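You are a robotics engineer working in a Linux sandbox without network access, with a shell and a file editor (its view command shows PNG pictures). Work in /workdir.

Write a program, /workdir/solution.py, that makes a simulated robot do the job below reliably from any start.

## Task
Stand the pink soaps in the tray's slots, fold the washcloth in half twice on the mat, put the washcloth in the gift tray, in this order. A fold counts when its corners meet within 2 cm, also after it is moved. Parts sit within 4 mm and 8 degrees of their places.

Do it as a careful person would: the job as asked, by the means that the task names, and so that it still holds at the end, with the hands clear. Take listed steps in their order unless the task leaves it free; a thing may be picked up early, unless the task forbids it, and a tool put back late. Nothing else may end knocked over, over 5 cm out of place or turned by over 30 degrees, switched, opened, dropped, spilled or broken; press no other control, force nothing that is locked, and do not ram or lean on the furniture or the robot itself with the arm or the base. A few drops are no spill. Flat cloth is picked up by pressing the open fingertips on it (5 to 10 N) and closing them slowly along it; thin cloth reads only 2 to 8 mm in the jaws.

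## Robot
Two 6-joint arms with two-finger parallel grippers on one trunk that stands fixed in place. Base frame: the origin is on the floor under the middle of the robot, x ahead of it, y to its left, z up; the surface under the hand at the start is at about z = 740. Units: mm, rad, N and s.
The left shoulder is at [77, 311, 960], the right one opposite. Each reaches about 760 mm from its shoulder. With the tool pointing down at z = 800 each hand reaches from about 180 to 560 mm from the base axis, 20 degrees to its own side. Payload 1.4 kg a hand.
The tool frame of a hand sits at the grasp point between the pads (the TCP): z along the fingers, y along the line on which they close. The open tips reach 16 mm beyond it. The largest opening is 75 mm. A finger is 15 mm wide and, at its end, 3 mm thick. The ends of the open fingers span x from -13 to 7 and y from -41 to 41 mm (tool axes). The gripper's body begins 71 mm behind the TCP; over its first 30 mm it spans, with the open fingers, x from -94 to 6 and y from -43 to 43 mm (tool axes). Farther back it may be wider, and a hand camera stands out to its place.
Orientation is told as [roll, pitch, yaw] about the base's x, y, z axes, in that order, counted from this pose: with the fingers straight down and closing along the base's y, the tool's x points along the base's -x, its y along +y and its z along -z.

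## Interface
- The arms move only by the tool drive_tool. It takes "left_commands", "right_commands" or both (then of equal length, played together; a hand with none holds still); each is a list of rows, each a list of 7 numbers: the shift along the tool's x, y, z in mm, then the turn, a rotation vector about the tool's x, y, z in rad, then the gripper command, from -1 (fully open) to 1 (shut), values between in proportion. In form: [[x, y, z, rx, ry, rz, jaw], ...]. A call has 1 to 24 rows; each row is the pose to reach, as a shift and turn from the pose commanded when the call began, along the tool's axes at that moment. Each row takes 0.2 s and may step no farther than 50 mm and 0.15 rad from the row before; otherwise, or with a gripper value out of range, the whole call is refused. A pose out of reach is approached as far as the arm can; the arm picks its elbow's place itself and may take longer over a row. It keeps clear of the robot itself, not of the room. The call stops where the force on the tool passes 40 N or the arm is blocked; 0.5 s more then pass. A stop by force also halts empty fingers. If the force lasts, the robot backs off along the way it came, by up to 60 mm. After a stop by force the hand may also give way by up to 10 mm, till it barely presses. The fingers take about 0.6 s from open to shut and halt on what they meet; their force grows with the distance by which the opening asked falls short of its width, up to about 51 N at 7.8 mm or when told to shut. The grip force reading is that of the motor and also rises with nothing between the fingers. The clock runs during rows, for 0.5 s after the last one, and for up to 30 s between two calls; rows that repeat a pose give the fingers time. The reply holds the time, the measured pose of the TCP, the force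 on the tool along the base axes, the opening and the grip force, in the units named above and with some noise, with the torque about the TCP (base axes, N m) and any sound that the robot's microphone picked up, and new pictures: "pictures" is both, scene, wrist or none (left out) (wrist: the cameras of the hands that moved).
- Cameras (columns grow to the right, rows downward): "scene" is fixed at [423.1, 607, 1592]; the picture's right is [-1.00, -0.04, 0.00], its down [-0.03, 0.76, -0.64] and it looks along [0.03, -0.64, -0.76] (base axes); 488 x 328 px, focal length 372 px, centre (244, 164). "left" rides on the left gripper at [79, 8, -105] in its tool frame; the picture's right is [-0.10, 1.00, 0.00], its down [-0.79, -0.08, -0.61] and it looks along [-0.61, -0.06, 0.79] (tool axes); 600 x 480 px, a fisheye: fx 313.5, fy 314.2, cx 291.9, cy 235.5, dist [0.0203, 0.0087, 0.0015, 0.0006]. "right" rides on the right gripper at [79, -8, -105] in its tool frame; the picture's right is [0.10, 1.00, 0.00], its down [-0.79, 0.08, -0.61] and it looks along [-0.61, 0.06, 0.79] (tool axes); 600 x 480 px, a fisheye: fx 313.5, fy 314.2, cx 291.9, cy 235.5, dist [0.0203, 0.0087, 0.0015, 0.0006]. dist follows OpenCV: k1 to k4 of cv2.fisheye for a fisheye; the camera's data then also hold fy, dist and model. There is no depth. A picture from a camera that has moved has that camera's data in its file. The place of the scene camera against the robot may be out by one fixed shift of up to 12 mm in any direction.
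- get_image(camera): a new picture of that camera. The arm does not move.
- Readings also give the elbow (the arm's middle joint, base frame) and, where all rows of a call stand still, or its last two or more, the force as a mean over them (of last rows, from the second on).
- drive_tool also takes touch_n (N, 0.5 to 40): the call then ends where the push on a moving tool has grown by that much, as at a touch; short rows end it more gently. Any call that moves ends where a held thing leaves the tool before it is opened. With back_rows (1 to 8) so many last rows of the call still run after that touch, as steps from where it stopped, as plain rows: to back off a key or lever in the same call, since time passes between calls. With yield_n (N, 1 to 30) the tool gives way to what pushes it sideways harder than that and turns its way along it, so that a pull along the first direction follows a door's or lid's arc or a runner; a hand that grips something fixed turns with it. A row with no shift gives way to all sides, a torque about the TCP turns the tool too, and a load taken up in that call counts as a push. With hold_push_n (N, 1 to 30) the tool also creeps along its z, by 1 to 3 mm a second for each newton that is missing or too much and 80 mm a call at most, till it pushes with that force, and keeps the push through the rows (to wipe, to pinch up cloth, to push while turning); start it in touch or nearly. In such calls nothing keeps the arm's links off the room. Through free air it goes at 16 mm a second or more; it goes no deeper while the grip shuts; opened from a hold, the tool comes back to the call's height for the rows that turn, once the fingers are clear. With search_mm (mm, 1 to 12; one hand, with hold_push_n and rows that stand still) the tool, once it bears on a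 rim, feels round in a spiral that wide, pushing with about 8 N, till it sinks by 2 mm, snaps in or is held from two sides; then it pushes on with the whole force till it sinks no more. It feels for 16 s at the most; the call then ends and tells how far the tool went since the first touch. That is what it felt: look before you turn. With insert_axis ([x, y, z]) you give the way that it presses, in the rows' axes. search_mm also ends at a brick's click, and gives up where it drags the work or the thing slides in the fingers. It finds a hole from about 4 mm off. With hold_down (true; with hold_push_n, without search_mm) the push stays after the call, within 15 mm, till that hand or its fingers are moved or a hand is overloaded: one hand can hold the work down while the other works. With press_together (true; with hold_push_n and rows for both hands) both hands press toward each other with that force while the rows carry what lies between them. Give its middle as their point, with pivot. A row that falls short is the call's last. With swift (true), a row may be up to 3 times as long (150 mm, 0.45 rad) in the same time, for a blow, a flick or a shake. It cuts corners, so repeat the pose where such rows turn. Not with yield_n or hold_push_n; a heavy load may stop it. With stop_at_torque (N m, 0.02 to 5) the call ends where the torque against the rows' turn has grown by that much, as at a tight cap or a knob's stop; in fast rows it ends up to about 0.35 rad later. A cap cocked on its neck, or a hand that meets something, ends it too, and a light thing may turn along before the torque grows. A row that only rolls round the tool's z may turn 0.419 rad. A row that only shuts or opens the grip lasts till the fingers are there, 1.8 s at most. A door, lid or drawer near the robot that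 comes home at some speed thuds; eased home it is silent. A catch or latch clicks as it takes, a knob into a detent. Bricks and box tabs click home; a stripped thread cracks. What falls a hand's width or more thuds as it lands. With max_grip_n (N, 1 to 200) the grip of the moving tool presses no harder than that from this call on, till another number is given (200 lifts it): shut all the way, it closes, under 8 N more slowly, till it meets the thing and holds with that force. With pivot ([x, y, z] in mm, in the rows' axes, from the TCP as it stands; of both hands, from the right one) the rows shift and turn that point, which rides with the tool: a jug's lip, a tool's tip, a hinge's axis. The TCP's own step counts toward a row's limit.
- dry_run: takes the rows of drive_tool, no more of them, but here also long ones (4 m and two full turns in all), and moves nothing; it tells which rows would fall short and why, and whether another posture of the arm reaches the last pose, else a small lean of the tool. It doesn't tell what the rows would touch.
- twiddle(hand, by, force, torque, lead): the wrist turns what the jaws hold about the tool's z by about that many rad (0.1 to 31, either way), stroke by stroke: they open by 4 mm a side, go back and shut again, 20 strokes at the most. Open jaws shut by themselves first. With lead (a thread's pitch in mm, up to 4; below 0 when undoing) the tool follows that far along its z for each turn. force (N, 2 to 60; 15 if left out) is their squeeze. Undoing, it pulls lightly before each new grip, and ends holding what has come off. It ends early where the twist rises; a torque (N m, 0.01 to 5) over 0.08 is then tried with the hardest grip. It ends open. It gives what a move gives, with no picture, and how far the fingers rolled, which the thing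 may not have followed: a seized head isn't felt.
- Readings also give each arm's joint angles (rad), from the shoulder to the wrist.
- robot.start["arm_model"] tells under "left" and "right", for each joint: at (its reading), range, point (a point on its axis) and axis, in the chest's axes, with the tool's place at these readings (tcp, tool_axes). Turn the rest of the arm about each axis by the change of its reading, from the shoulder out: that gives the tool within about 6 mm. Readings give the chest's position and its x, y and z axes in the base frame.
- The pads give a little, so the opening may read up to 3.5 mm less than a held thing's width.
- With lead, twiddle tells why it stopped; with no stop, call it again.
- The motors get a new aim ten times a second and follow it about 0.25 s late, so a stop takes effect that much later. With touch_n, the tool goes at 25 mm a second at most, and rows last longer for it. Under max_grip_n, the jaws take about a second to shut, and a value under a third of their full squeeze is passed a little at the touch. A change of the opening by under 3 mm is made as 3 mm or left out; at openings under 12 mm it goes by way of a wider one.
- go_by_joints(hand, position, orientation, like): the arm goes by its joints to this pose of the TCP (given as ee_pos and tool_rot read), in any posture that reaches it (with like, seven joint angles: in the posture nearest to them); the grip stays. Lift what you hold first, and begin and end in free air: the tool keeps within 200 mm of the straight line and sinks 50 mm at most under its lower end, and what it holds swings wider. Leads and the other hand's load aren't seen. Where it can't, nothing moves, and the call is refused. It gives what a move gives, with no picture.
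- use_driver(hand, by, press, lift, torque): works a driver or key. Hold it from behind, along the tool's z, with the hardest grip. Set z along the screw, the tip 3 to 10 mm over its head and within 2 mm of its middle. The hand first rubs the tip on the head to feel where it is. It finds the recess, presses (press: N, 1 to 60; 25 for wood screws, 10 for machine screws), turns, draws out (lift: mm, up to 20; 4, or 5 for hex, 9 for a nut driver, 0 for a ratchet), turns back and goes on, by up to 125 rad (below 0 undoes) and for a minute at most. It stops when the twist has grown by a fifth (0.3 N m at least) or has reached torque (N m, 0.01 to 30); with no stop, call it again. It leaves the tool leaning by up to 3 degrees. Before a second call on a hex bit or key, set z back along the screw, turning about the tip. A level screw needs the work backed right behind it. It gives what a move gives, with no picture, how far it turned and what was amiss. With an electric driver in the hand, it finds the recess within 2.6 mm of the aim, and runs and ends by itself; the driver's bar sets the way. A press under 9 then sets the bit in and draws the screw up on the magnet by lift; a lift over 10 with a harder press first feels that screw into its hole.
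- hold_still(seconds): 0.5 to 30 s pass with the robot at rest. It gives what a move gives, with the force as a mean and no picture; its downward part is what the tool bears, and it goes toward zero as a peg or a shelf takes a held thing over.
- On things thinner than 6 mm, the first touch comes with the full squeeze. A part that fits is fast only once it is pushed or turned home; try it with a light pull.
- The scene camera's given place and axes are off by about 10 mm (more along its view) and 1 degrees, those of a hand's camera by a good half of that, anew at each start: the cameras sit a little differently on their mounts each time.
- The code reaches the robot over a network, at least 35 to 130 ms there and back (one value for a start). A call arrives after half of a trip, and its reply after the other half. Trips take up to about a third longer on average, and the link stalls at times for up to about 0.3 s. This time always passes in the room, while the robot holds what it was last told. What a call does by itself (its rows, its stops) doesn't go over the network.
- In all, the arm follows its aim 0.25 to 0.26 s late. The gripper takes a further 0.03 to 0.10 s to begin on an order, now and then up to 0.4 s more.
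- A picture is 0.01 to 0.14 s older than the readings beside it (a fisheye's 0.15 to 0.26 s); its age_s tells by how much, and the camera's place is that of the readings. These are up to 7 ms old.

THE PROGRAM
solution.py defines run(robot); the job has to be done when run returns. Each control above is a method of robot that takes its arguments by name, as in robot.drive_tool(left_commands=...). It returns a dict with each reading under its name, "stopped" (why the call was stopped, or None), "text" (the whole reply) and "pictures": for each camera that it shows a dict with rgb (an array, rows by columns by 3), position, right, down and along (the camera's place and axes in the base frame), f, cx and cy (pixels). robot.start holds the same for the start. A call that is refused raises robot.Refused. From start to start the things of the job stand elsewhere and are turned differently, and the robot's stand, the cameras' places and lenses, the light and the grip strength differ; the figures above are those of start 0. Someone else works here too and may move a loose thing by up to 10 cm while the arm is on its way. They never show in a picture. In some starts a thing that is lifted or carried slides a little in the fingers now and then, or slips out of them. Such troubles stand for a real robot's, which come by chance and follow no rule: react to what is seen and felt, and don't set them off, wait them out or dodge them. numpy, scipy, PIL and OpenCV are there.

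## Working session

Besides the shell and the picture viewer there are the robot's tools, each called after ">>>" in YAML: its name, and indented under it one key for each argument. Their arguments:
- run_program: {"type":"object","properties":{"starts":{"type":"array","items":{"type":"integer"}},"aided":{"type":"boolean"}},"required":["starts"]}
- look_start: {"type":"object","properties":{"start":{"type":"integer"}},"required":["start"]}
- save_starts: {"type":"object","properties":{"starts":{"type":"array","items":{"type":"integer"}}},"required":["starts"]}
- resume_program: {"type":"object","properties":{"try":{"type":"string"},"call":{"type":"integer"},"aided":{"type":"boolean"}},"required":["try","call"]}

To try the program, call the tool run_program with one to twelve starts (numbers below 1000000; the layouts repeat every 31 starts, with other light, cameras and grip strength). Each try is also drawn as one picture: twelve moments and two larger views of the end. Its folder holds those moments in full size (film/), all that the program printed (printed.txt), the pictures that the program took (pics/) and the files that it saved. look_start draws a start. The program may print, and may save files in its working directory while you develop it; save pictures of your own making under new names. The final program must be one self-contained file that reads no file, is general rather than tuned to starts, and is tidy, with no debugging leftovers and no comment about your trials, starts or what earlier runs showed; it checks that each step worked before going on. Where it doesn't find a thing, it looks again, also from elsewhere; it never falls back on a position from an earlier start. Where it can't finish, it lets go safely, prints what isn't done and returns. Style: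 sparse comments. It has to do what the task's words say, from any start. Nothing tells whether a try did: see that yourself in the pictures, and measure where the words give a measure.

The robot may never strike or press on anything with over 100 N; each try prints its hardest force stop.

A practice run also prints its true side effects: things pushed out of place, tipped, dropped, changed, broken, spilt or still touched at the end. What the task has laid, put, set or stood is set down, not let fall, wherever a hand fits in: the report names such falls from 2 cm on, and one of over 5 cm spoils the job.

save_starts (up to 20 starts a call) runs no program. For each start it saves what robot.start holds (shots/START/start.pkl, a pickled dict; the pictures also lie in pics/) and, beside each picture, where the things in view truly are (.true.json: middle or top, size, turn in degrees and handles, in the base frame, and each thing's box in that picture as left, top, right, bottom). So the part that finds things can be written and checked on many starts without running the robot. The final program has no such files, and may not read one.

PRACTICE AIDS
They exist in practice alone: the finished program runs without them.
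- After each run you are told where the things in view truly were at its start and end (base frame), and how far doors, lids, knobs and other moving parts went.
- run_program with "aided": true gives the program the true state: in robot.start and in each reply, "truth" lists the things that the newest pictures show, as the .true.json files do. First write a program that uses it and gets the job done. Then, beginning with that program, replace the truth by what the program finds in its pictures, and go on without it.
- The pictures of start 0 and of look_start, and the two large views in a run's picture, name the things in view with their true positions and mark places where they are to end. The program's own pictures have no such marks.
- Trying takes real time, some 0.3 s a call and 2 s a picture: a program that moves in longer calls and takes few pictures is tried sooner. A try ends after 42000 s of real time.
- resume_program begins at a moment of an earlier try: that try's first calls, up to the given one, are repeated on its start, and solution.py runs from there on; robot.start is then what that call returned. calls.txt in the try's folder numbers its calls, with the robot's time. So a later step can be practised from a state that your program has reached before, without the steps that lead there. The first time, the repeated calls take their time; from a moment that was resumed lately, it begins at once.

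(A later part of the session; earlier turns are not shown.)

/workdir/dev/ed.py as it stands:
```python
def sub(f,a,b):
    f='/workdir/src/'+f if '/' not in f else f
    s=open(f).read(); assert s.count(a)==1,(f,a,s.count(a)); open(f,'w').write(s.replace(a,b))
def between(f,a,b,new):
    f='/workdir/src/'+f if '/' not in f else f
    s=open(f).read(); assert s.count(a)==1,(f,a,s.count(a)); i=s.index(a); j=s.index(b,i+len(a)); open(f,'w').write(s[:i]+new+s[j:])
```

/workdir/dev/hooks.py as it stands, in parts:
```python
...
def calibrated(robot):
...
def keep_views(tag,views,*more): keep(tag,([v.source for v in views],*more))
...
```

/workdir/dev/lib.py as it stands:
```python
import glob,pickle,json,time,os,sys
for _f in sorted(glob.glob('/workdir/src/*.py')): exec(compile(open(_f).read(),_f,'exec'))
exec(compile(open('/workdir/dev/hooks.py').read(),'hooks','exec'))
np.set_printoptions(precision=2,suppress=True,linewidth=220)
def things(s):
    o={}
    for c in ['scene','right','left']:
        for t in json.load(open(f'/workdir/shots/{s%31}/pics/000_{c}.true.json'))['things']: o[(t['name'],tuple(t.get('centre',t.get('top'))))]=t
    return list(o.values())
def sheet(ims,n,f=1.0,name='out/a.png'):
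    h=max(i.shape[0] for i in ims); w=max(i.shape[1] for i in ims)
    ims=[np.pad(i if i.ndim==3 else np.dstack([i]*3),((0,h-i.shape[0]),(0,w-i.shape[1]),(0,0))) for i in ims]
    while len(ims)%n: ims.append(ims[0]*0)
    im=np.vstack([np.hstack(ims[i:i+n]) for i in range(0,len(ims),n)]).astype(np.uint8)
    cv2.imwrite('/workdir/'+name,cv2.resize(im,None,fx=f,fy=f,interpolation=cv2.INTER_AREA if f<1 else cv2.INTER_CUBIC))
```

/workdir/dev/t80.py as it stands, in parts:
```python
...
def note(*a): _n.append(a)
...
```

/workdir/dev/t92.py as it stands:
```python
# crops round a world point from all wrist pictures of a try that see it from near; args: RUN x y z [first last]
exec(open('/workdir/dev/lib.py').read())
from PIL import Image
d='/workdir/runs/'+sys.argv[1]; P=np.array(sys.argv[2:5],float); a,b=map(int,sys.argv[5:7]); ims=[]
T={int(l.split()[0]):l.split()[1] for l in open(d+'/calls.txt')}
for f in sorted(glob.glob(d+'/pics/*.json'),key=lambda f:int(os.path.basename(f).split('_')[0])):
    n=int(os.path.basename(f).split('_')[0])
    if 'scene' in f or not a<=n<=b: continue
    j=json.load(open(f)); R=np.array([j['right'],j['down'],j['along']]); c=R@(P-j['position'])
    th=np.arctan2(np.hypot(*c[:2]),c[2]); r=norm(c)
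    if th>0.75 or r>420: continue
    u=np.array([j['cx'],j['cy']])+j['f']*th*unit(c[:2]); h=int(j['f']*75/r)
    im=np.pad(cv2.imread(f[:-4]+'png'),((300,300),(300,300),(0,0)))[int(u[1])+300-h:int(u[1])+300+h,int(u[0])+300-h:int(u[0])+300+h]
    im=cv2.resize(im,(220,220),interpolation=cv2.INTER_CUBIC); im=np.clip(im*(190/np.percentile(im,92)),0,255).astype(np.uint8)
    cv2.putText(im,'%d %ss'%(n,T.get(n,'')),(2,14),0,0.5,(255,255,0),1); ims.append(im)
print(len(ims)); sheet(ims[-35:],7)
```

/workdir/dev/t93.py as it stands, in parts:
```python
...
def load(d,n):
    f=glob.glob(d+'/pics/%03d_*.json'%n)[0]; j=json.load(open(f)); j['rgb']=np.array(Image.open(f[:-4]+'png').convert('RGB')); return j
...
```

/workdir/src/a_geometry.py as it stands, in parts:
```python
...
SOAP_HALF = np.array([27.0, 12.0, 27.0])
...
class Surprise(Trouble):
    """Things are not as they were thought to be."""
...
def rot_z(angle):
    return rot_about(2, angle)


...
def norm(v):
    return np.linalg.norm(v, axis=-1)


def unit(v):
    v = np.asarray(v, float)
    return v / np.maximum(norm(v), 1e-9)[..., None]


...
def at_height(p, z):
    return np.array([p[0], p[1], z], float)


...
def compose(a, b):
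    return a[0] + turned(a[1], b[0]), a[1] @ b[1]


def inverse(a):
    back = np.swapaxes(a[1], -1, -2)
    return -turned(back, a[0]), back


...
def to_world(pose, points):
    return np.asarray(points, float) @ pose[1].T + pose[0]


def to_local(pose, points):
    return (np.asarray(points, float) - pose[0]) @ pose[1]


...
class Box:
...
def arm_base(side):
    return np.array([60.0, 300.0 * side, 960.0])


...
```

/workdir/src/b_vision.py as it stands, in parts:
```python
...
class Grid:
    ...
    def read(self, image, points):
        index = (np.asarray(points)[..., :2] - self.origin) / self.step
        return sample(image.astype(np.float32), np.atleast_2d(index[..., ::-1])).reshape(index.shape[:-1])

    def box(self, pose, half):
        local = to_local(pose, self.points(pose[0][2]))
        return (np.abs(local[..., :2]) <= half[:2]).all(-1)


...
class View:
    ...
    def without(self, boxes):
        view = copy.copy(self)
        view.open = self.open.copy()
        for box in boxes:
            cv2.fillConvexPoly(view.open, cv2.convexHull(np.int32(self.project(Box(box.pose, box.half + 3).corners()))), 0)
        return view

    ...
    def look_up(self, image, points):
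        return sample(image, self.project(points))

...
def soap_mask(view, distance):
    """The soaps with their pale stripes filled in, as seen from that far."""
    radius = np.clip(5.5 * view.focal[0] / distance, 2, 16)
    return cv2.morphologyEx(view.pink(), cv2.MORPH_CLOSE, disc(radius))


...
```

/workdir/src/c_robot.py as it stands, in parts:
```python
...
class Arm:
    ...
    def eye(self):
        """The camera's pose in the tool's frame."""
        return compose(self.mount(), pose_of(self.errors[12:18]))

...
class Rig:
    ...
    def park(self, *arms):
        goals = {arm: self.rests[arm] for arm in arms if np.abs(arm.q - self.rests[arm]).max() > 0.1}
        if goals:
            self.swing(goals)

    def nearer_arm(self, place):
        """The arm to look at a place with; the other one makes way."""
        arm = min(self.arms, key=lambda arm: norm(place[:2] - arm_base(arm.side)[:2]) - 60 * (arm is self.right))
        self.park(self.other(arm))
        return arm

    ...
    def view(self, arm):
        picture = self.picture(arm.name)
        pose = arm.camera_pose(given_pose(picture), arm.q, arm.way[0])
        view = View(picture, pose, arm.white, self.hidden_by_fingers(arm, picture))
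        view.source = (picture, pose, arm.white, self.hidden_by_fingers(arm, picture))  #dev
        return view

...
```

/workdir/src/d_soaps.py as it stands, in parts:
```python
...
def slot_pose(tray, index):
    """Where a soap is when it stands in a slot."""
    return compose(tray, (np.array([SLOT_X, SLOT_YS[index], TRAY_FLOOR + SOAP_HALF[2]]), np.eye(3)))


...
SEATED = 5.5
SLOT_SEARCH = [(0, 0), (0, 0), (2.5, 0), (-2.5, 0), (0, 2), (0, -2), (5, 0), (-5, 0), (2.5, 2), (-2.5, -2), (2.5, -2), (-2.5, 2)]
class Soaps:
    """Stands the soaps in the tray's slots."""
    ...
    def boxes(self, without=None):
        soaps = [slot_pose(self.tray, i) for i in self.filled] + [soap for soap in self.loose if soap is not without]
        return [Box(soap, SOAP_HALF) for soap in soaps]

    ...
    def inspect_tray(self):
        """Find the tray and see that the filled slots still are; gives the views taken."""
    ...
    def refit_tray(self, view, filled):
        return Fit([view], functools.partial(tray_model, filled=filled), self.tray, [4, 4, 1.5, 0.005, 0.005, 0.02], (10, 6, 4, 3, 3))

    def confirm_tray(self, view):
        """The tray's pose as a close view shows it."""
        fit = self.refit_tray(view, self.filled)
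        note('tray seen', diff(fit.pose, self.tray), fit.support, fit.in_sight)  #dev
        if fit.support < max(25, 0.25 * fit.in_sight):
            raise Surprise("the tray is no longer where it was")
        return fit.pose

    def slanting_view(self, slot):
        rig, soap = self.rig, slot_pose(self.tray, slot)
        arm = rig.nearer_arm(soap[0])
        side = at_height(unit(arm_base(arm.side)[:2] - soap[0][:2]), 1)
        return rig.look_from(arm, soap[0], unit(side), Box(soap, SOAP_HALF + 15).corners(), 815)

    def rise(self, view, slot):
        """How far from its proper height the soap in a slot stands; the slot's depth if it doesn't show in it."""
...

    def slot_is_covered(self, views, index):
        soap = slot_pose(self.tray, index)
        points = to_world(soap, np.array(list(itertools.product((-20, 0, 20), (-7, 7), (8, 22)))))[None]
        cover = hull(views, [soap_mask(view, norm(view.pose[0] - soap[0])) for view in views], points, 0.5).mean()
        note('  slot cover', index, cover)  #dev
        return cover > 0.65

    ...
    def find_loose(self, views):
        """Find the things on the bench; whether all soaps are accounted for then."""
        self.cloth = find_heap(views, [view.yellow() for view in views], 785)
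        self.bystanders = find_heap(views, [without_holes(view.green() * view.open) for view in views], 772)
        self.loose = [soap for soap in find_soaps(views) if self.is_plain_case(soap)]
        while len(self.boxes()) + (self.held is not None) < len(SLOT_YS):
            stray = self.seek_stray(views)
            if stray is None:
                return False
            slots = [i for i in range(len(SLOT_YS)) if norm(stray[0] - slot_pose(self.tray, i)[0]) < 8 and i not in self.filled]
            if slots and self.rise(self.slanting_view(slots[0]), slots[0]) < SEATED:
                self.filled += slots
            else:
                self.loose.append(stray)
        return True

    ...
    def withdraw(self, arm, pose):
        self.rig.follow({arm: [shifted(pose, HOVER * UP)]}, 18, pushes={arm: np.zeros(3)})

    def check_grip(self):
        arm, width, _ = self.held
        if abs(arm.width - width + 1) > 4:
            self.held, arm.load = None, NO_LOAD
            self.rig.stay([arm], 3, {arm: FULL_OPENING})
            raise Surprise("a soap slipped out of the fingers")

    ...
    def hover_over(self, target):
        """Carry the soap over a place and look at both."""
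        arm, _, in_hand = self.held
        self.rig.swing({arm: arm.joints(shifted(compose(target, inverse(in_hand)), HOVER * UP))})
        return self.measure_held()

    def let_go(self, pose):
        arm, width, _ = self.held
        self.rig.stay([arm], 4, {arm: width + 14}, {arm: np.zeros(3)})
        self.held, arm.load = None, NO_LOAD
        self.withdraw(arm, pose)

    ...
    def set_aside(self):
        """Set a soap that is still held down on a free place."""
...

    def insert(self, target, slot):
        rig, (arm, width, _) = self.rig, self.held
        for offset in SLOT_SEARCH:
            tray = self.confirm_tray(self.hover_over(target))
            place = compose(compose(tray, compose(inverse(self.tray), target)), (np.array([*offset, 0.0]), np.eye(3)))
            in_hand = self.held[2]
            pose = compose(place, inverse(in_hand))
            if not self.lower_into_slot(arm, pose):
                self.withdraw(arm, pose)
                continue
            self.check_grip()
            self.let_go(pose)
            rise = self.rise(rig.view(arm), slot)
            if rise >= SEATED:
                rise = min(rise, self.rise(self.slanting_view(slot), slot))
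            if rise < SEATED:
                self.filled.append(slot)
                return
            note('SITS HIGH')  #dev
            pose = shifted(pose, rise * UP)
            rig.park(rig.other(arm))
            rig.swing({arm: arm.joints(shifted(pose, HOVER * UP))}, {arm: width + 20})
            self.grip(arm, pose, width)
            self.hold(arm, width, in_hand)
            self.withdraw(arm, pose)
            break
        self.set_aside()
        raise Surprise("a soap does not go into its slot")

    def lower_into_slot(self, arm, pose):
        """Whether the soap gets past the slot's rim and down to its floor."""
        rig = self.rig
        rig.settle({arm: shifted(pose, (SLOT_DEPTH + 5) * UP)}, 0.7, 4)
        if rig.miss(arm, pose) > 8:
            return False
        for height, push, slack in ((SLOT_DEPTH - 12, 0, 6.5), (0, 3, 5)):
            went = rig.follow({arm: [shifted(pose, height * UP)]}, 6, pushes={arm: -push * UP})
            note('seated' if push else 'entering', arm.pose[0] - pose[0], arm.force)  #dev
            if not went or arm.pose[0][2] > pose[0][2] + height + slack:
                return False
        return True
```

View /workdir/out/a.png

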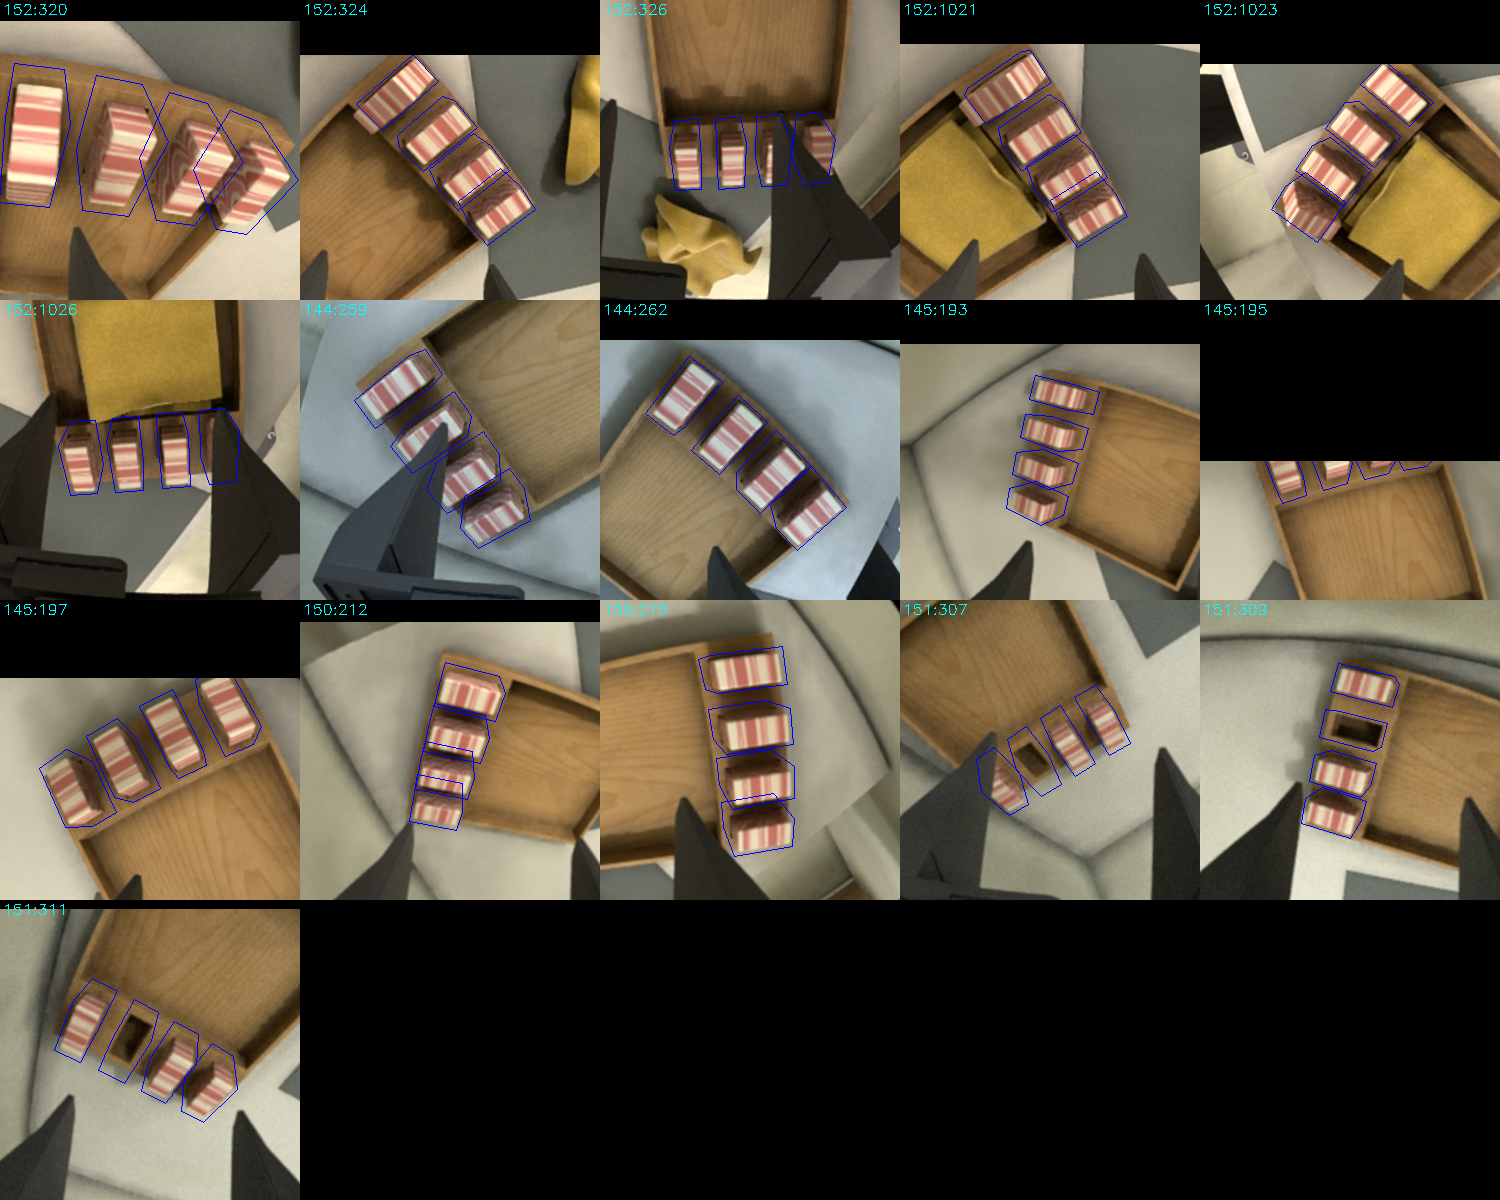

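```bash
cd /workdir; cp -r src old/src_0310; cat dev/ed.py; python3 - <<'EOF'
exec(open('dev/ed.py').read())
f='src/d_soaps.py'
sub(f,'''    def slanting_view(self, slot):
        rig, soap = self.rig, slot_pose(self.tray, slot)
        arm = rig.nearer_arm(soap[0])
        side = at_height(unit(arm_base(arm.side)[:2] - soap[0][:2]), 1)
''','''    def slot_view(self, slot, slant):
        rig, soap = self.rig, slot_pose(self.tray, slot)
        arm = rig.nearer_arm(soap[0])
        side = at_height(slant * unit(arm_base(arm.side)[:2] - soap[0][:2]), 1)
''')
sub(f,'''    def slot_is_covered(self, views, index):''','''    def stands_out(self, view, slot):
        """Whether the soap in a slot shows beyond its proper outline, as one that is wedged on a corner does from above."""
        home = slot_pose(self.refit_tray(view, self.filled + [slot]).pose, slot)
        rest = view.without([Box(soap, SOAP_HALF + 1) for soap in (home, *[box.pose for box in self.boxes()])])
        points = to_world(home, np.array(list(itertools.product(np.arange(-42, 43, 2), [0], np.arange(0, 52, 2)))))
        beyond = view.look_up(soap_mask(view, norm(view.pose[0] - home[0])) * rest.open, points[None]).mean()
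        keep_views('above', [view], self.tray, self.filled, slot)  #dev
        note('  beyond', slot, '%.3f' % beyond, to_local(home, view.pose[0]))  #dev
        return beyond > 0.025

    def is_seated(self, slot, view=None):
        low = view and self.rise(view, slot) < SEATED or self.rise(self.slot_view(slot, 1), slot) < SEATED
        return low and not self.stands_out(self.slot_view(slot, 0), slot)

    def slot_is_covered(self, views, index):''')
sub(f,'''            if slots and self.rise(self.slanting_view(slots[0]), slots[0]) < SEATED:''','''            if slots and self.is_seated(slots[0]):''')
between(f,'''    def insert(self, target, slot):''','''    def lower_into_slot(''','''    def insert(self, target, slot):
        arm = self.held[0]
        for offset in SLOT_SEARCH:
            tray = self.confirm_tray(self.hover_over(target))
            place = compose(compose(tray, compose(inverse(self.tray), target)), (np.array([*offset, 0.0]), np.eye(3)))
            pose = compose(place, inverse(self.held[2]))
            if self.lower_into_slot(arm, pose):
                break
            self.withdraw(arm, pose)
        else:
            self.set_aside()
            raise Surprise("a soap does not go into its slot")
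        self.check_grip()
        self.let_go(pose)
        if not self.is_seated(slot, self.rig.view(arm)):
            raise Surprise("a soap is wedged in its slot")
        self.filled.append(slot)

''')
EOF
sed -n '/def insert/,/def lower_into_slot/p' src/d_soaps.py; cat exp/e42.py; cat dev/build.py
```

```text
def sub(f,a,b):
    f='/workdir/src/'+f if '/' not in f else f
    s=open(f).read(); assert s.count(a)==1,(f,a,s.count(a)); open(f,'w').write(s.replace(a,b))
def between(f,a,b,new):
    f='/workdir/src/'+f if '/' not in f else f
    s=open(f).read(); assert s.count(a)==1,(f,a,s.count(a)); i=s.index(a); j=s.index(b,i+len(a)); open(f,'w').write(s[:i]+new+s[j:])
    def insert(self, target, slot):
        arm = self.held[0]
        for offset in SLOT_SEARCH:
            tray = self.confirm_tray(self.hover_over(target))
            place = compose(compose(tray, compose(inverse(self.tray), target)), (np.array([*offset, 0.0]), np.eye(3)))
            pose = compose(place, inverse(self.held[2]))
            if self.lower_into_slot(arm, pose):
                break
            self.withdraw(arm, pose)
        else:
            self.set_aside()
            raise Surprise("a soap does not go into its slot")
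        self.check_grip()
        self.let_go(pose)
        if not self.is_seated(slot, self.rig.view(arm)):
            raise Surprise("a soap is wedged in its slot")
        self.filled.append(slot)

    def lower_into_slot(self, arm, pose):
def run(robot):
    rig,w=resumed(robot)
    try:
        w.run(); note('CLOTH DONE',cloth_truth(rig))
    except Trouble as t: note('TROUBLE',t)
import sys,glob,re
mode=sys.argv[1] if len(sys.argv)>1 else 'dev'
parts=[open(f).read() for f in sorted(glob.glob('/workdir/src/*.py'))]
src=''.join(parts)
if mode=='final':
    src='\n'.join(l for l in src.split('\n') if not l.rstrip().endswith('#dev')).rstrip()+'\n'
else:
    src+='\n'+open('/workdir/dev/hooks.py').read()
    if mode!='dev': src+='\n'+open(mode).read()
compile(src,'solution.py','exec'); open('/workdir/solution.py','w').write(src)
import symtable,builtins
top=symtable.symtable(src,'s','exec'); known={s.get_name() for s in top.get_symbols() if s.is_assigned() or s.is_imported() or s.is_namespace()}|set(dir(builtins)); used=set()
def walk(t):
    for s in t.get_symbols():
        if s.is_global() and s.is_referenced():
            used.add(s.get_name())
            if s.get_name() not in known: print('UNDEFINED',s.get_name(),'in',t.get_name(),t.get_lineno())
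    for c in t.get_children(): walk(c)
walk(top)
attrs=set(re.findall(r'def (\w+)',src))|set(re.findall(r'\.(\w+)\b(?=[^\n(]*=)',src))|set(re.findall(r'__dict__|source',src))
for m in set(re.findall(r'\b(?:self|rig|arm|grip|outline|w)\.(\w+)',src))-attrs: print('ATTR?',m)
if mode=='final':
    for n in sorted(set(re.findall(r'def (\w+)',src))|{k for k in known if k.isupper()}):
        if len(re.findall(r'\b'+n+r'\b',src))==1 and n not in ('run','__init__'): print('UNUSED',n)
```

```bash
cd /workdir; cat > exp/e43.py <<'EOF'
def run(robot):
    import json,re
    rig,mat=calibrated(robot); soaps=Soaps(rig); N=int(re.search(r'start(\d+)',os.getcwd()).group(1)); S=N%31
    t=[x for c in ('scene','right','left') for x in json.load(open(f'/workdir/shots/{S}/pics/000_{c}.true.json'))['things'] if x['name']=='gift tray' and 'centre' in x][0]
    turn=[v for k,v in t.items() if 'turn' in k or 'yaw' in k][0]
    soaps.tray=(np.array(t.get('centre',t.get('top')),float),rot_z(np.radians(turn))); soaps.filled=[0,1,2,3]
    try:
        soaps.inspect_tray()
        ok=[]
        for i in range(4):
            soaps.filled=[k for k in range(4) if k!=i]; ok.append(soaps.is_seated(i)); note('SEATED',i,ok[-1])
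        soaps.filled=[i for i in range(4) if ok[i]] if not all(ok) else [0,1,3]
        soaps.run(); note('SOAPS DONE')
    except Trouble as t: note('TROUBLE',t)
    soaps.set_aside(); rig.park(*rig.arms)
EOF
python3 dev/build.py exp/e43.py
```

```text
(no output)
```

>>> resume_program:
  try: "086_start152"
  call: 333
  aided: true

```text
start 152: the program ran to its end; ended at 957 s after 161 calls; force stops 0; side effects: none; picture: runs/087_start152/film.png
truly, at the start (base frame, mm): gift tray middle [431.0, -278.0, 756.0], turned 122.0 degrees; guest soap middle [293.0, 309.0, 767.0], turned -62.0 degrees; guest soap middle [605.0, 241.0, 767.0], turned 128.0 degrees; guest soap middle [534.0, 259.0, 767.0], turned -97.0 degrees; guest soap middle [455.0, 232.0, 767.0], turned -111.0 degrees; washcloth middle [349.0, 22.0, 760.0], its own corners [[369.0, 24.0, 745.0], [437.0, -59.0, 745.0], [223.0, -11.0, 727.0], [353.0, 163.0, 746.0]], 44% lying open; mat top [438.0, 10.0, 742.0], turned -90.0 degrees; gift tray top [449.0, -307.0, 746.0], turned 122.0 degrees; brown mailer right front ear middle [320.0, 483.0, 741.0], turned to -0.0 degrees (shut 90.0, open 0.0); brown mailer front wall middle [319.0, 590.0, 741.0], turned to 0.0 degrees (shut 90.0, open 0.0); brown mailer right outer wall middle [397.0, 474.0, 741.0], turned to -0.0 degrees (shut 90.0, open 0.0); brown mailer right wall top middle [397.0, 443.0, 741.0], turned to -0.0 degrees (shut 90.0, open 0.0); brown mailer right inner wall middle [397.0, 413.0, 741.0], turned to -0.0 degrees (shut 90.0, open 0.0); brown mailer middle [397.0, 590.0, 741.0], turned -90.0 degrees; banded soap bar middle [398.0, 320.0, 755.0], turned -4.0 degrees; brown mailer right back ear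 middle [475.0, 483.0, 741.0], turned to 0.0 degrees (shut 90.0, open 0.0)
truly, at the end (base frame, mm): gift tray middle [425.0, -277.0, 756.0], turned 121.0 degrees; guest soap middle [439.0, -158.0, 774.0], turned -59.0 degrees; guest soap middle [397.0, -184.0, 774.0], turned 121.0 degrees; guest soap middle [354.0, -210.0, 774.0], turned 121.0 degrees; guest soap middle [312.0, -235.0, 773.0], turned 89.0 degrees; washcloth middle [438.0, 53.0, 757.0], its own corners [[339.0, 44.0, 745.0], [556.0, -55.0, 750.0], [320.0, 34.0, 751.0], [532.0, 170.0, 745.0]], 38% lying open; mat top [438.0, 10.0, 742.0], turned -90.0 degrees; gift tray top [443.0, -306.0, 746.0], turned 121.0 degrees; brown mailer right front ear middle [320.0, 483.0, 741.0], turned to -0.0 degrees (shut 90.0, open 0.0); banded soap bar middle [398.0, 320.0, 755.0], turned -4.0 degrees; brown mailer right inner wall middle [397.0, 413.0, 741.0], turned to -0.0 degrees (shut 90.0, open 0.0); brown mailer right wall top middle [397.0, 443.0, 741.0], turned to -0.0 degrees (shut 90.0, open 0.0); brown mailer right outer wall middle [397.0, 474.0, 741.0], turned to -0.0 degrees (shut 90.0, open 0.0); brown mailer front wall middle [319.0, 590.0, 741.0], turned to 0.0 degrees (shut 90.0, open 0.0); brown mailer right back ear middle [475.0, 483.0, 741.0], turned to 0.0 degrees (shut 90.0, open 0.0); brown mailer middle [397.0, 590.0, 741.0], turned -90.0 degrees
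truly, parts that move: brown mailer right front ear turns from 90 (shut) to 0 (open) degrees: -0 at the start, -0 to -0 on the way, -0 at the end; brown mailer front wall turns from 90 (shut) to 0 (open) degrees: 0 at the start, 0 to 0 on the way, 0 at the end; brown mailer right outer wall turns from 90 (shut) to 0 (open) degrees: -0 at the start, -0 to -0 on the way, -0 at the end; brown mailer right wall top turns from 90 (shut) to 0 (open) degrees: -0 at the start, -0 to -0 on the way, -0 at the end; brown mailer right inner wall turns from 90 (shut) to 0 (open) degrees: -0 at the start, -0 to -0 on the way, -0 at the end; brown mailer right back ear turns from 90 (shut) to 0 (open) degrees: 0 at the start, 0 to 0 on the way, 0 at the end; brown mailer right lid wing turns from 90 (shut) to 0 (open) degrees: 0 at the start, 0 to 0 on the way, 0 at the end; brown mailer back wall turns from 90 (shut) to 0 (open) degrees: -0 at the start, -0 to -0 on the way, -0 at the end
```

```bash
cd /workdir; grep -v 'settle' runs/087_start152/log.txt | cut -c1-220
```

```text
[24 685s] left errors [0.19 0.   0.88] [ 0.41 -0.29 -0.02  0.02  0.29 -0.09 -0.7  -0.51  0.87] [-5.04  1.94 -9.47] [ 0.3   0.45  0.42 -0.13] misfits [3.33 4.29 9.4  2.29 2.61 1.98 3.67 1.78 3.89] mat [441.11   6.82 742. 
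[43 720s] right errors [-2.51 -1.19  3.56] [-0.56 -0.05 -0.08 -0.05 -0.09  0.44 -2.54 -0.67 -1.43] [ 1.28 -0.04 -2.04] [-0.21 -0.44 -0.31 -0.2 ] misfits [3.33 4.28 9.4  2.29 2.61 1.99 3.66 1.78 3.89 6.42 4.91 2.06 1.98 2
[52 739s]   slot cover 0 0.91
[52 739s]   slot cover 1 0.99
[52 739s]   slot cover 2 0.99
[52 739s]   slot cover 3 1.00
[52 739s] tray [ 433.15 -280.18  742.08  121.7 ] 271 457 [0, 1, 2, 3]
[55 744s]   rise 0 [ 0.27  1.19  1.06 -0.55  0.37 -0.25] [(np.float64(1.0), 100, 127), (np.float64(1.1), 102, 127), (np.float64(25.0), 0, 102)]
[57 749s]   beyond 0 0.000 [  4.44  -4.97 220.19]
[57 749s] SEATED 0 True
[59 753s]   rise 1 [-0.32  0.15 -0.33 -0.15 -0.22 -0.25] [(np.float64(-0.3), 50, 102), (np.float64(5.8), 27, 102), (np.float64(19.2), 13, 102)]
[61 757s]   beyond 1 0.000 [ -0.58   7.52 238.49]
[61 757s] SEATED 1 True
[63 760s]   rise 2 [ 0.14 -0.06  0.98  0.02 -0.08 -0.19] [(np.float64(1.0), 47, 102), (np.float64(15.3), 11, 102), (np.float64(21.5), 25, 102)]
[65 764s]   beyond 2 0.000 [ -7.38   5.23 226.34]
[65 764s] SEATED 2 True
[67 767s]   rise 3 [-0.01  0.15 22.37  0.08  0.4  -0.13] [(np.float64(4.3), 13, 102), (np.float64(16.0), 14, 102), (np.float64(22.4), 23, 102)]
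[67 767s] SEATED 3 False
[75 779s]   slot cover 0 0.87
[75 779s]   slot cover 1 1.00
[75 779s]   slot cover 2 1.00
[75 779s] tray [ 431.82 -279.9   741.41  121.41] 328 556 [0, 1, 2]
[85 800s]   soap [ 445.51 -159.68  770.05] 119.64 True 597 1244 0.83
[85 800s]   soap [ 402.98 -185.78  769.82] 118.61 True 535 1284 0.85
[85 800s]   soap [ 359.85 -212.27  769.53] 122.16 True 456 1234 0.84
[85 800s]   pinkest 0.91 [ 322. -242.  792.]
[95 824s]   pinkest 0.86 [ 322. -248.  792.]
[95 824s]   STRAY [ 320.37 -242.59  785.12] [ 0.84  0.53 -0.04] 396 788 0.97 [1.12 1.13 2.4 ]
[95 824s] heaps [28850, 5400]
[95 824s] PICK slot 3 0.26 right [ 320.37 -242.59  785.12  -58.91] 24.00 15.00
[97 829s] hover [ 0.67 -0.99  0.44  0.82  0.04 -1.15] 179 214 1.00
[100 835s] gripped 23.50 [ 0.48 -0.09  2.8   0.13  0.1  -0.09]
[101 835s]   pattern [ 2.07 -0.23 -1.4   0.    0.    0.  ] 0.92 3422
[101 835s] in hand [ 0.75 -0.4  -0.36 -0.08 -0.05  0.07] 84
[103 839s] SURPRISE a soap slipped out of the fingers
[112 858s]   slot cover 0 0.95
[112 858s]   slot cover 1 1.00
[112 858s]   slot cover 2 1.00
[112 858s] tray [ 431.76 -279.35  742.3   121.47] 270 616 [0, 1, 2]
[121 876s]   soap [ 445.41 -161.72  767.78] 121.76 True 309 856 0.86
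[121 876s]   pinkest 0.98 [ 316. -230.  802.]
[131 899s]   pinkest 0.90 [ 316. -236.  792.]
[131 899s]   STRAY [ 315.66 -233.64  788.88] [-0.86 -0.51  0.07] 458 797 0.98 [1.39 1.4  2.7 ]
[131 899s] heaps [28750, 5875]
[131 899s] PICK slot 3 0.18 right [ 315.66 -233.64  788.88  -57.96] 24.00 10.00
[133 905s] hover [-0.49  0.82 -0.3  -0.02 -0.04 -0.09] 186 214 1.00
[136 911s] gripped 23.50 [ 1.43 -0.03  1.75  0.2   0.21 -0.01]
[137 911s]   pattern [ 4.11 -0.04 -4.18  0.    0.    0.  ] 0.94 1711
[137 911s] in hand [ 2.54 -0.48 -2.05 -0.24 -0.02  0.09] 128
[138 913s] PLACE [ 318.61 -238.16  773.7   -58.53] True
[140 915s]   pattern [ 0.27  0.2  -0.28  0.    0.    0.  ] 1.00 1254
[140 915s] tray seen [ 1.14  2.79 -1.36  0.17 -0.28 -0.29] 89 104
[145 924s] entering [ 0.97  0.2  13.36] [-0.8 -0.4  1.2]
[146 926s] seated [ 1.75 -0.43  3.45] [-0.1 -1.1  5.5]
[149 928s]   rise 3 [-0.13 -0.65  0.89 -0.02 -0.14  0.16] [(np.float64(0.9), 129, 143), (np.float64(1.0), 129, 143), (np.float64(1.1), 129, 143)]
[151 933s]   beyond 3 0.000 [ -2.25  -3.45 223.25]
[160 952s]   slot cover 0 0.83
[160 952s]   slot cover 1 0.95
[160 952s]   slot cover 2 0.96
[160 952s]   slot cover 3 1.00
[160 952s] tray [ 432.22 -281.04  740.03  121.44] 283 483 [0, 1, 2, 3]
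[161 957s] SOAPS DONE
```

View /workdir/runs/087_start152/film.png

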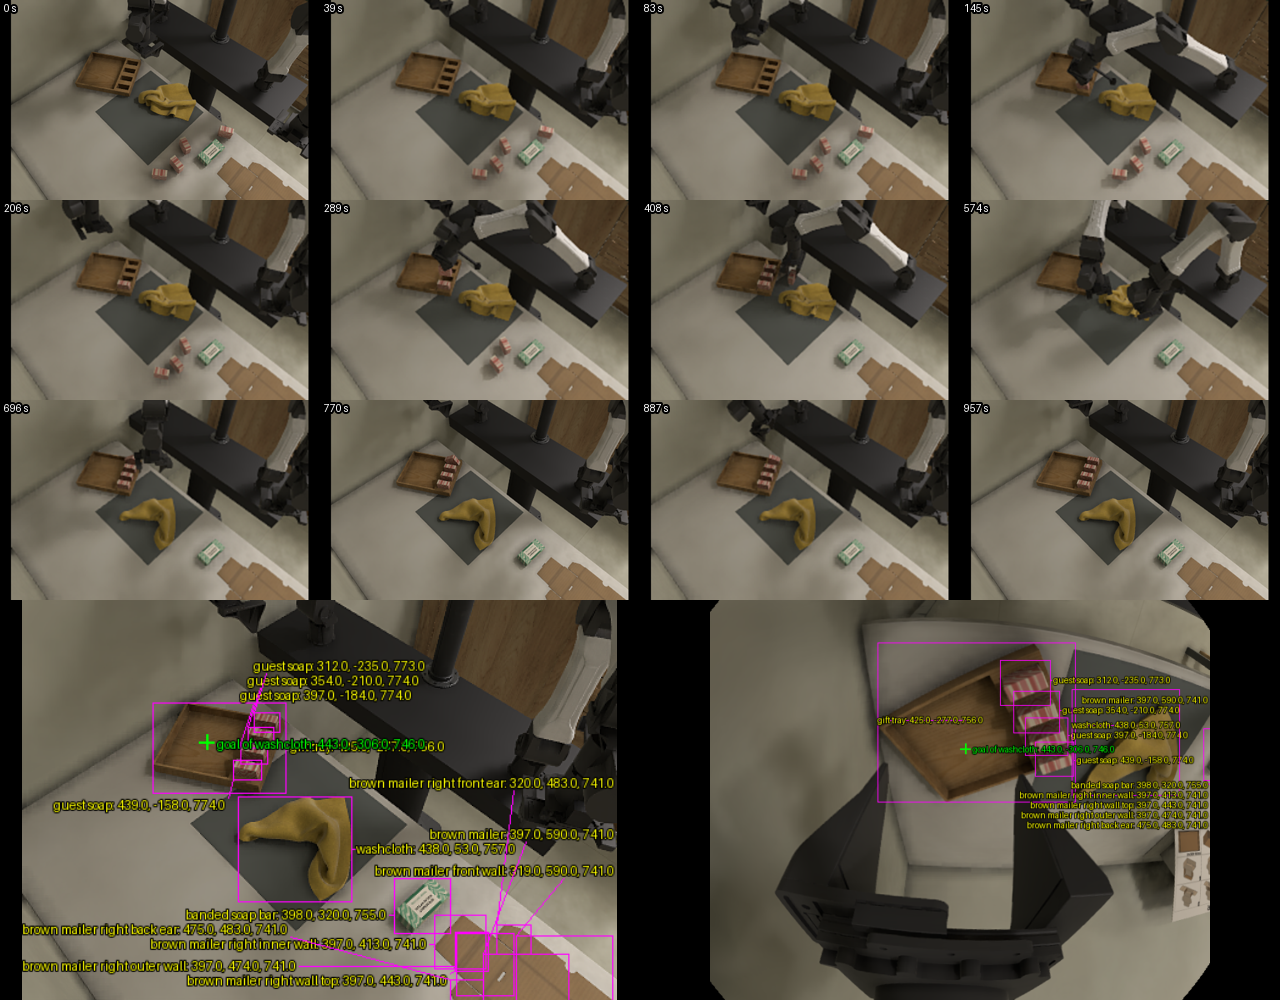

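```bash
cd /workdir; ls runs/087_start152/pics | grep json | sort -n | tail -12 | tr '\n' ' '; python3 dev/t92.py 087_start152 350 -215 785 0 2000; python3 -c "
import json
print([t for t in json.load(open('/workdir/shots/28/pics/000_scene.true.json'))['things'] if 'guest' in t['name']][0])"
```

```text
510_right.json 513_right.json 515_right.json 517_right.json 521_right.json 524_right.json 533_right.json 535_right.json 538_scene.json 540_right.json 542_right.json 545_right.json 40
{'name': 'guest soap', 'centre': [293.0, 309.0, 767.0], 'size': [54.0, 24.0, 54.0], 'yaw': -62.0, 'tilt': 0, 'foot_top_z': [740.0, 794.0], 'box': [309, 231, 336, 256]}
```

View /workdir/out/a.png

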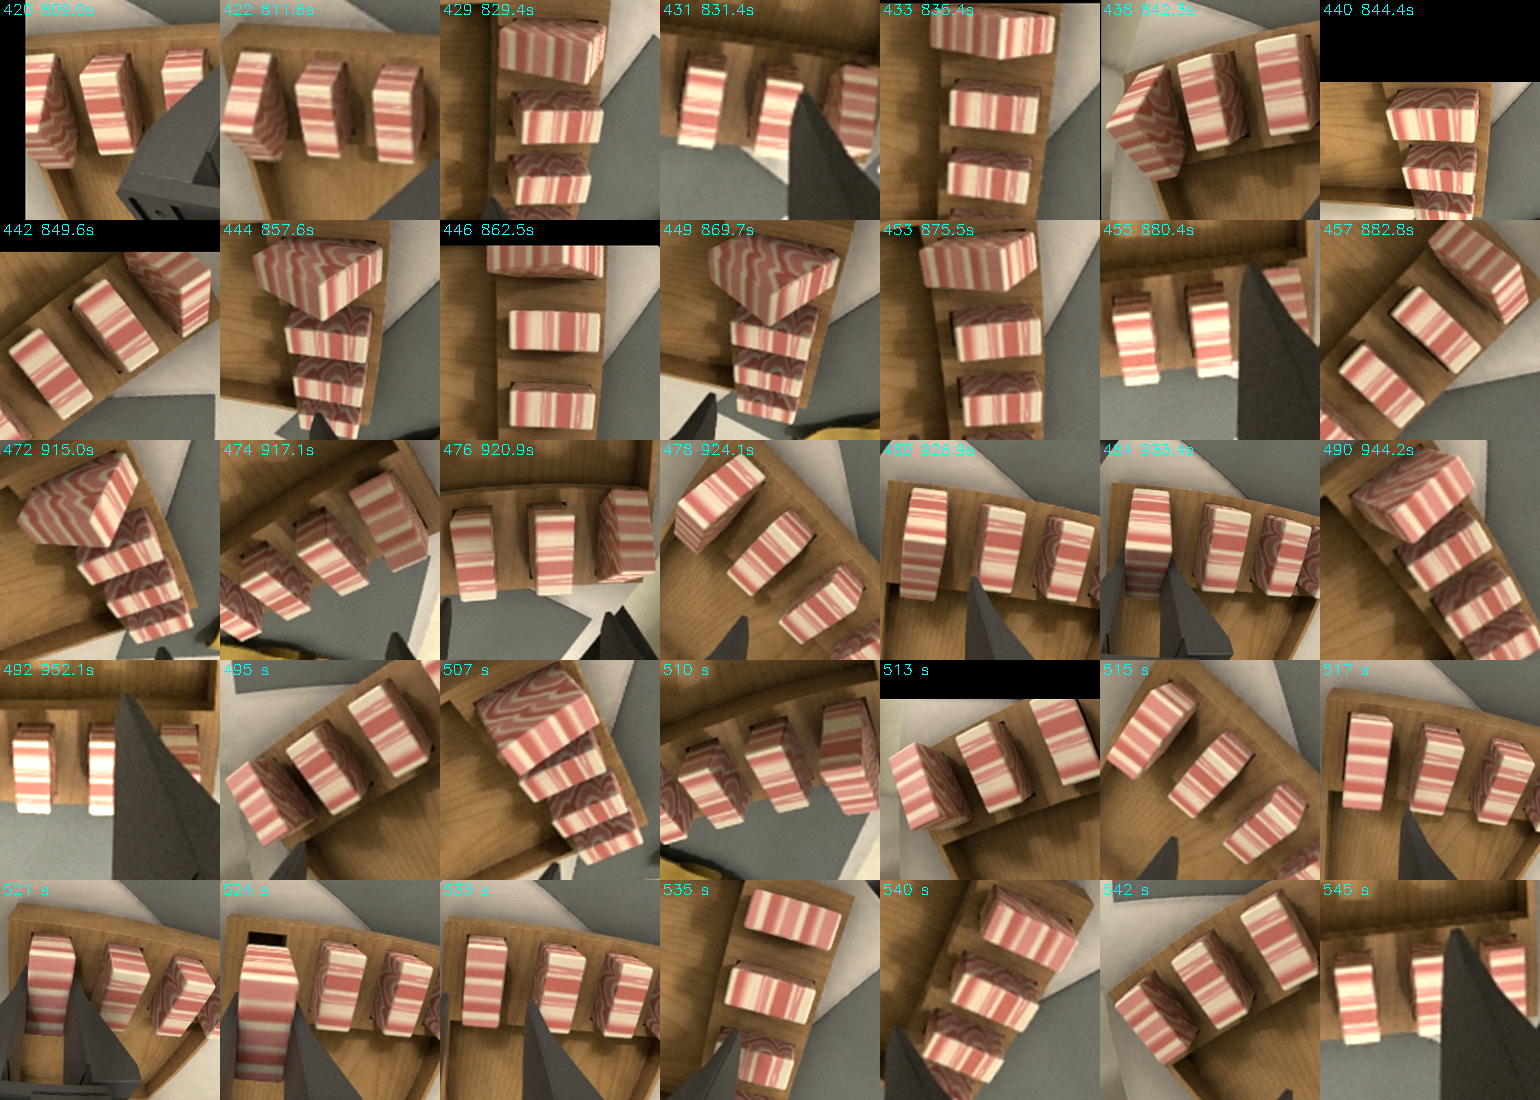

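```bash
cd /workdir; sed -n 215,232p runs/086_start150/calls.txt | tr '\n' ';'
```

```text
215 407.8 s drive_tool;216 408.8 s drive_tool;217 412.7 s drive_tool;218 416.1 s drive_tool;219 416.8 s drive_tool;220 417.6 s drive_tool;221 419.5 s drive_tool;222 419.6 s get_image;223 422.3 s drive_tool;224 422.3 s get_image;225 425.7 s drive_tool;226 425.8 s get_image;227 429.4 s drive_tool;228 432.9 s drive_tool;229 433.0 s get_image;230 440.8 s drive_tool;231 440.9 s get_image;232 441.0 s get_image;
```

>>> resume_program:
  try: "086_start150"
  call: 222
  aided: true

```text
start 150: the program ran to its end; ended at 616 s after 103 calls; force stops 0; side effects: none; picture: runs/088_start150/film.png
truly, at the start (base frame, mm): gift tray middle [494.0, -243.0, 756.0], turned -122.0 degrees; guest soap middle [463.0, 246.0, 767.0], turned -98.0 degrees; guest soap middle [357.0, 230.0, 767.0], turned 68.0 degrees; guest soap middle [336.0, 327.0, 767.0], turned -16.0 degrees; guest soap middle [582.0, 283.0, 767.0], turned 157.0 degrees; washcloth middle [386.0, 25.0, 758.0], its own corners [[421.0, 41.0, 745.0], [474.0, -57.0, 745.0], [293.0, 22.0, 700.0], [391.0, 166.0, 746.0]], 44% lying open; mat top [488.0, 10.0, 742.0], turned -90.0 degrees; gift tray top [512.0, -214.0, 747.0], turned -122.0 degrees; brown mailer right front ear middle [370.0, 483.0, 741.0], turned to -0.0 degrees (shut 90.0, open 0.0); brown mailer front wall middle [369.0, 590.0, 741.0], turned to 0.0 degrees (shut 90.0, open 0.0); brown mailer right outer wall middle [447.0, 474.0, 741.0], turned to -0.0 degrees (shut 90.0, open 0.0); brown mailer right wall top middle [447.0, 443.0, 741.0], turned to -0.0 degrees (shut 90.0, open 0.0); brown mailer right inner wall middle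 [447.0, 413.0, 741.0], turned to -0.0 degrees (shut 90.0, open 0.0); brown mailer middle [447.0, 590.0, 741.0], turned -90.0 degrees; brown mailer left front ear middle [370.0, 697.0, 741.0], turned to -0.0 degrees (shut 90.0, open 0.0); banded soap bar middle [448.0, 320.0, 755.0], turned -4.0 degrees
truly, at the end (base frame, mm): gift tray middle [495.0, -243.0, 757.0], turned -121.0 degrees; guest soap middle [509.0, -361.0, 772.0], turned 59.0 degrees; guest soap middle [423.0, -310.0, 772.0], turned 59.0 degrees; guest soap middle [466.0, -336.0, 772.0], turned 59.0 degrees; guest soap middle [380.0, -284.0, 772.0], turned -121.0 degrees; washcloth middle [510.0, 103.0, 756.0], its own corners [[444.0, 115.0, 745.0], [590.0, -24.0, 745.0], [389.0, 95.0, 745.0], [601.0, 235.0, 746.0]], 42% lying open; mat top [488.0, 10.0, 742.0], turned -90.0 degrees; gift tray top [512.0, -214.0, 747.0], turned -121.0 degrees; brown mailer right front ear middle [370.0, 483.0, 741.0], turned to -0.0 degrees (shut 90.0, open 0.0); banded soap bar middle [448.0, 320.0, 755.0], turned -4.0 degrees; brown mailer right inner wall middle [447.0, 413.0, 741.0], turned to -0.0 degrees (shut 90.0, open 0.0); brown mailer right wall top middle [447.0, 443.0, 741.0], turned to -0.0 degrees (shut 90.0, open 0.0); brown mailer right outer wall middle [447.0, 474.0, 741.0], turned to -0.0 degrees (shut 90.0, open 0.0); brown mailer front wall middle [369.0, 590.0, 741.0], turned to 0.0 degrees (shut 90.0, open 0.0); brown mailer middle [447.0, 590.0, 741.0], turned -90.0 degrees; brown mailer right back ear middle [525.0, 482.0, 741.0], turned to 0.0 degrees (shut 90.0, open 0.0)
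truly, parts that move: brown mailer right front ear turns from 90 (shut) to 0 (open) degrees: -0 at the start, -0 to -0 on the way, -0 at the end; brown mailer front wall turns from 90 (shut) to 0 (open) degrees: 0 at the start, 0 to 0 on the way, 0 at the end; brown mailer right outer wall turns from 90 (shut) to 0 (open) degrees: -0 at the start, -0 to -0 on the way, -0 at the end; brown mailer right wall top turns from 90 (shut) to 0 (open) degrees: -0 at the start, -0 to -0 on the way, -0 at the end; brown mailer right inner wall turns from 90 (shut) to 0 (open) degrees: -0 at the start, -0 to -0 on the way, -0 at the end; brown mailer left front ear turns from 90 (shut) to 0 (open) degrees: -0 at the start, -0 to -0 on the way, -0 at the end; brown mailer right back ear turns from 90 (shut) to 0 (open) degrees: 0 at the start, 0 to 0 on the way, 0 at the end; brown mailer right lid wing turns from 90 (shut) to 0 (open) degrees: 0 at the start, 0 to 0 on the way, 0 at the end
```

```bash
cd /workdir; grep -v 'settle' runs/088_start150/log.txt | cut -c1-220
```

```text
[24 454s] left errors [-0.79  0.27  3.68] [ 0.52  0.06 -0.01  0.01  0.03  0.14 -2.44 -0.42  1.86] [-3.1  -3.03 -3.02] [-0.46 -0.55 -0.64 -0.18] misfits [8.99 1.91 6.47 7.07 1.29 5.   5.84 3.36 1.8 ] mat [497.16   5.94 74
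[43 489s] right errors [ 5.89 -1.27  0.41] [-0.45 -0.67  0.04  0.03  0.51  0.33  1.22  0.9  -2.59] [-1.85 -2.14  0.7 ] [-0.03 -0.1  -0.24 -0.09] misfits [9.01 1.89 6.48 7.09 1.29 4.99 5.84 3.33 1.79 3.37 2.39 1.91 5.57 1
[53 512s]   slot cover 0 0.91
[53 512s]   slot cover 1 0.99
[53 512s]   slot cover 2 0.96
[53 512s]   slot cover 3 0.96
[53 512s] tray [ 496.01 -249.13  741.37 -121.59] 390 508 [0, 1, 2, 3]
[56 519s]   rise 0 [ 0.6  -0.49  0.01  0.18 -0.5   0.58] [(np.float64(0.0), 62, 102), (np.float64(18.6), 12, 102), (np.float64(18.7), 11, 102)]
[58 523s]   beyond 0 0.000 [ -2.44   5.67 211.27]
[58 523s] SEATED 0 True
[60 526s]   rise 1 [ 0.08 -0.85 -0.22  0.6  -0.37  0.49] [(np.float64(-0.2), 63, 102), (np.float64(19.8), 9, 102), (np.float64(19.8), 9, 102)]
[62 531s]   beyond 1 0.000 [  1.17  -4.37 238.55]
[62 531s] SEATED 1 True
[64 535s]   rise 2 [ 0.23 -0.32 -0.04  0.21 -0.32  0.17] [(np.float64(-0.0), 56, 102), (np.float64(18.3), 9, 102), (np.float64(32.3), 18, 102)]
[66 541s]   beyond 2 0.000 [ -1.42   8.29 245.78]
[66 541s] SEATED 2 True
[68 545s]   rise 3 [-1.06 -0.61  0.25  0.28 -0.15 -0.09] [(np.float64(0.3), 63, 102), (np.float64(12.2), 6, 102), (np.float64(25.0), 0, 102)]
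[70 549s]   beyond 3 0.000 [ -9.41  -3.96 249.68]
[70 549s] SEATED 3 True
[79 566s]   slot cover 0 1.00
[79 566s]   slot cover 1 0.91
[79 566s]   slot cover 3 0.94
[79 566s] tray [ 497.31 -248.53  741.72 -121.51] 329 596 [0, 1, 3]
[88 582s]   pinkest 0.85 [ 466. -344.  792.]
[97 598s]   pinkest 0.76 [ 460. -344.  792.]
[97 598s]   STRAY [ 465.61 -340.21  774.16] [ 0.86 -0.5  -0.01] 335 702 0.92 [1.84 1.84 2.46]
[100 606s]   rise 2 [ 0.32 -0.3   0.15  0.37 -0.51  0.14] [(np.float64(0.1), 59, 102), (np.float64(19.8), 9, 102), (np.float64(19.8), 9, 102)]
[102 612s]   beyond 2 0.000 [ 10.16  -5.67 239.05]
[102 612s] heaps [30225, 5450]
[102 612s] SOAPS DONE
```

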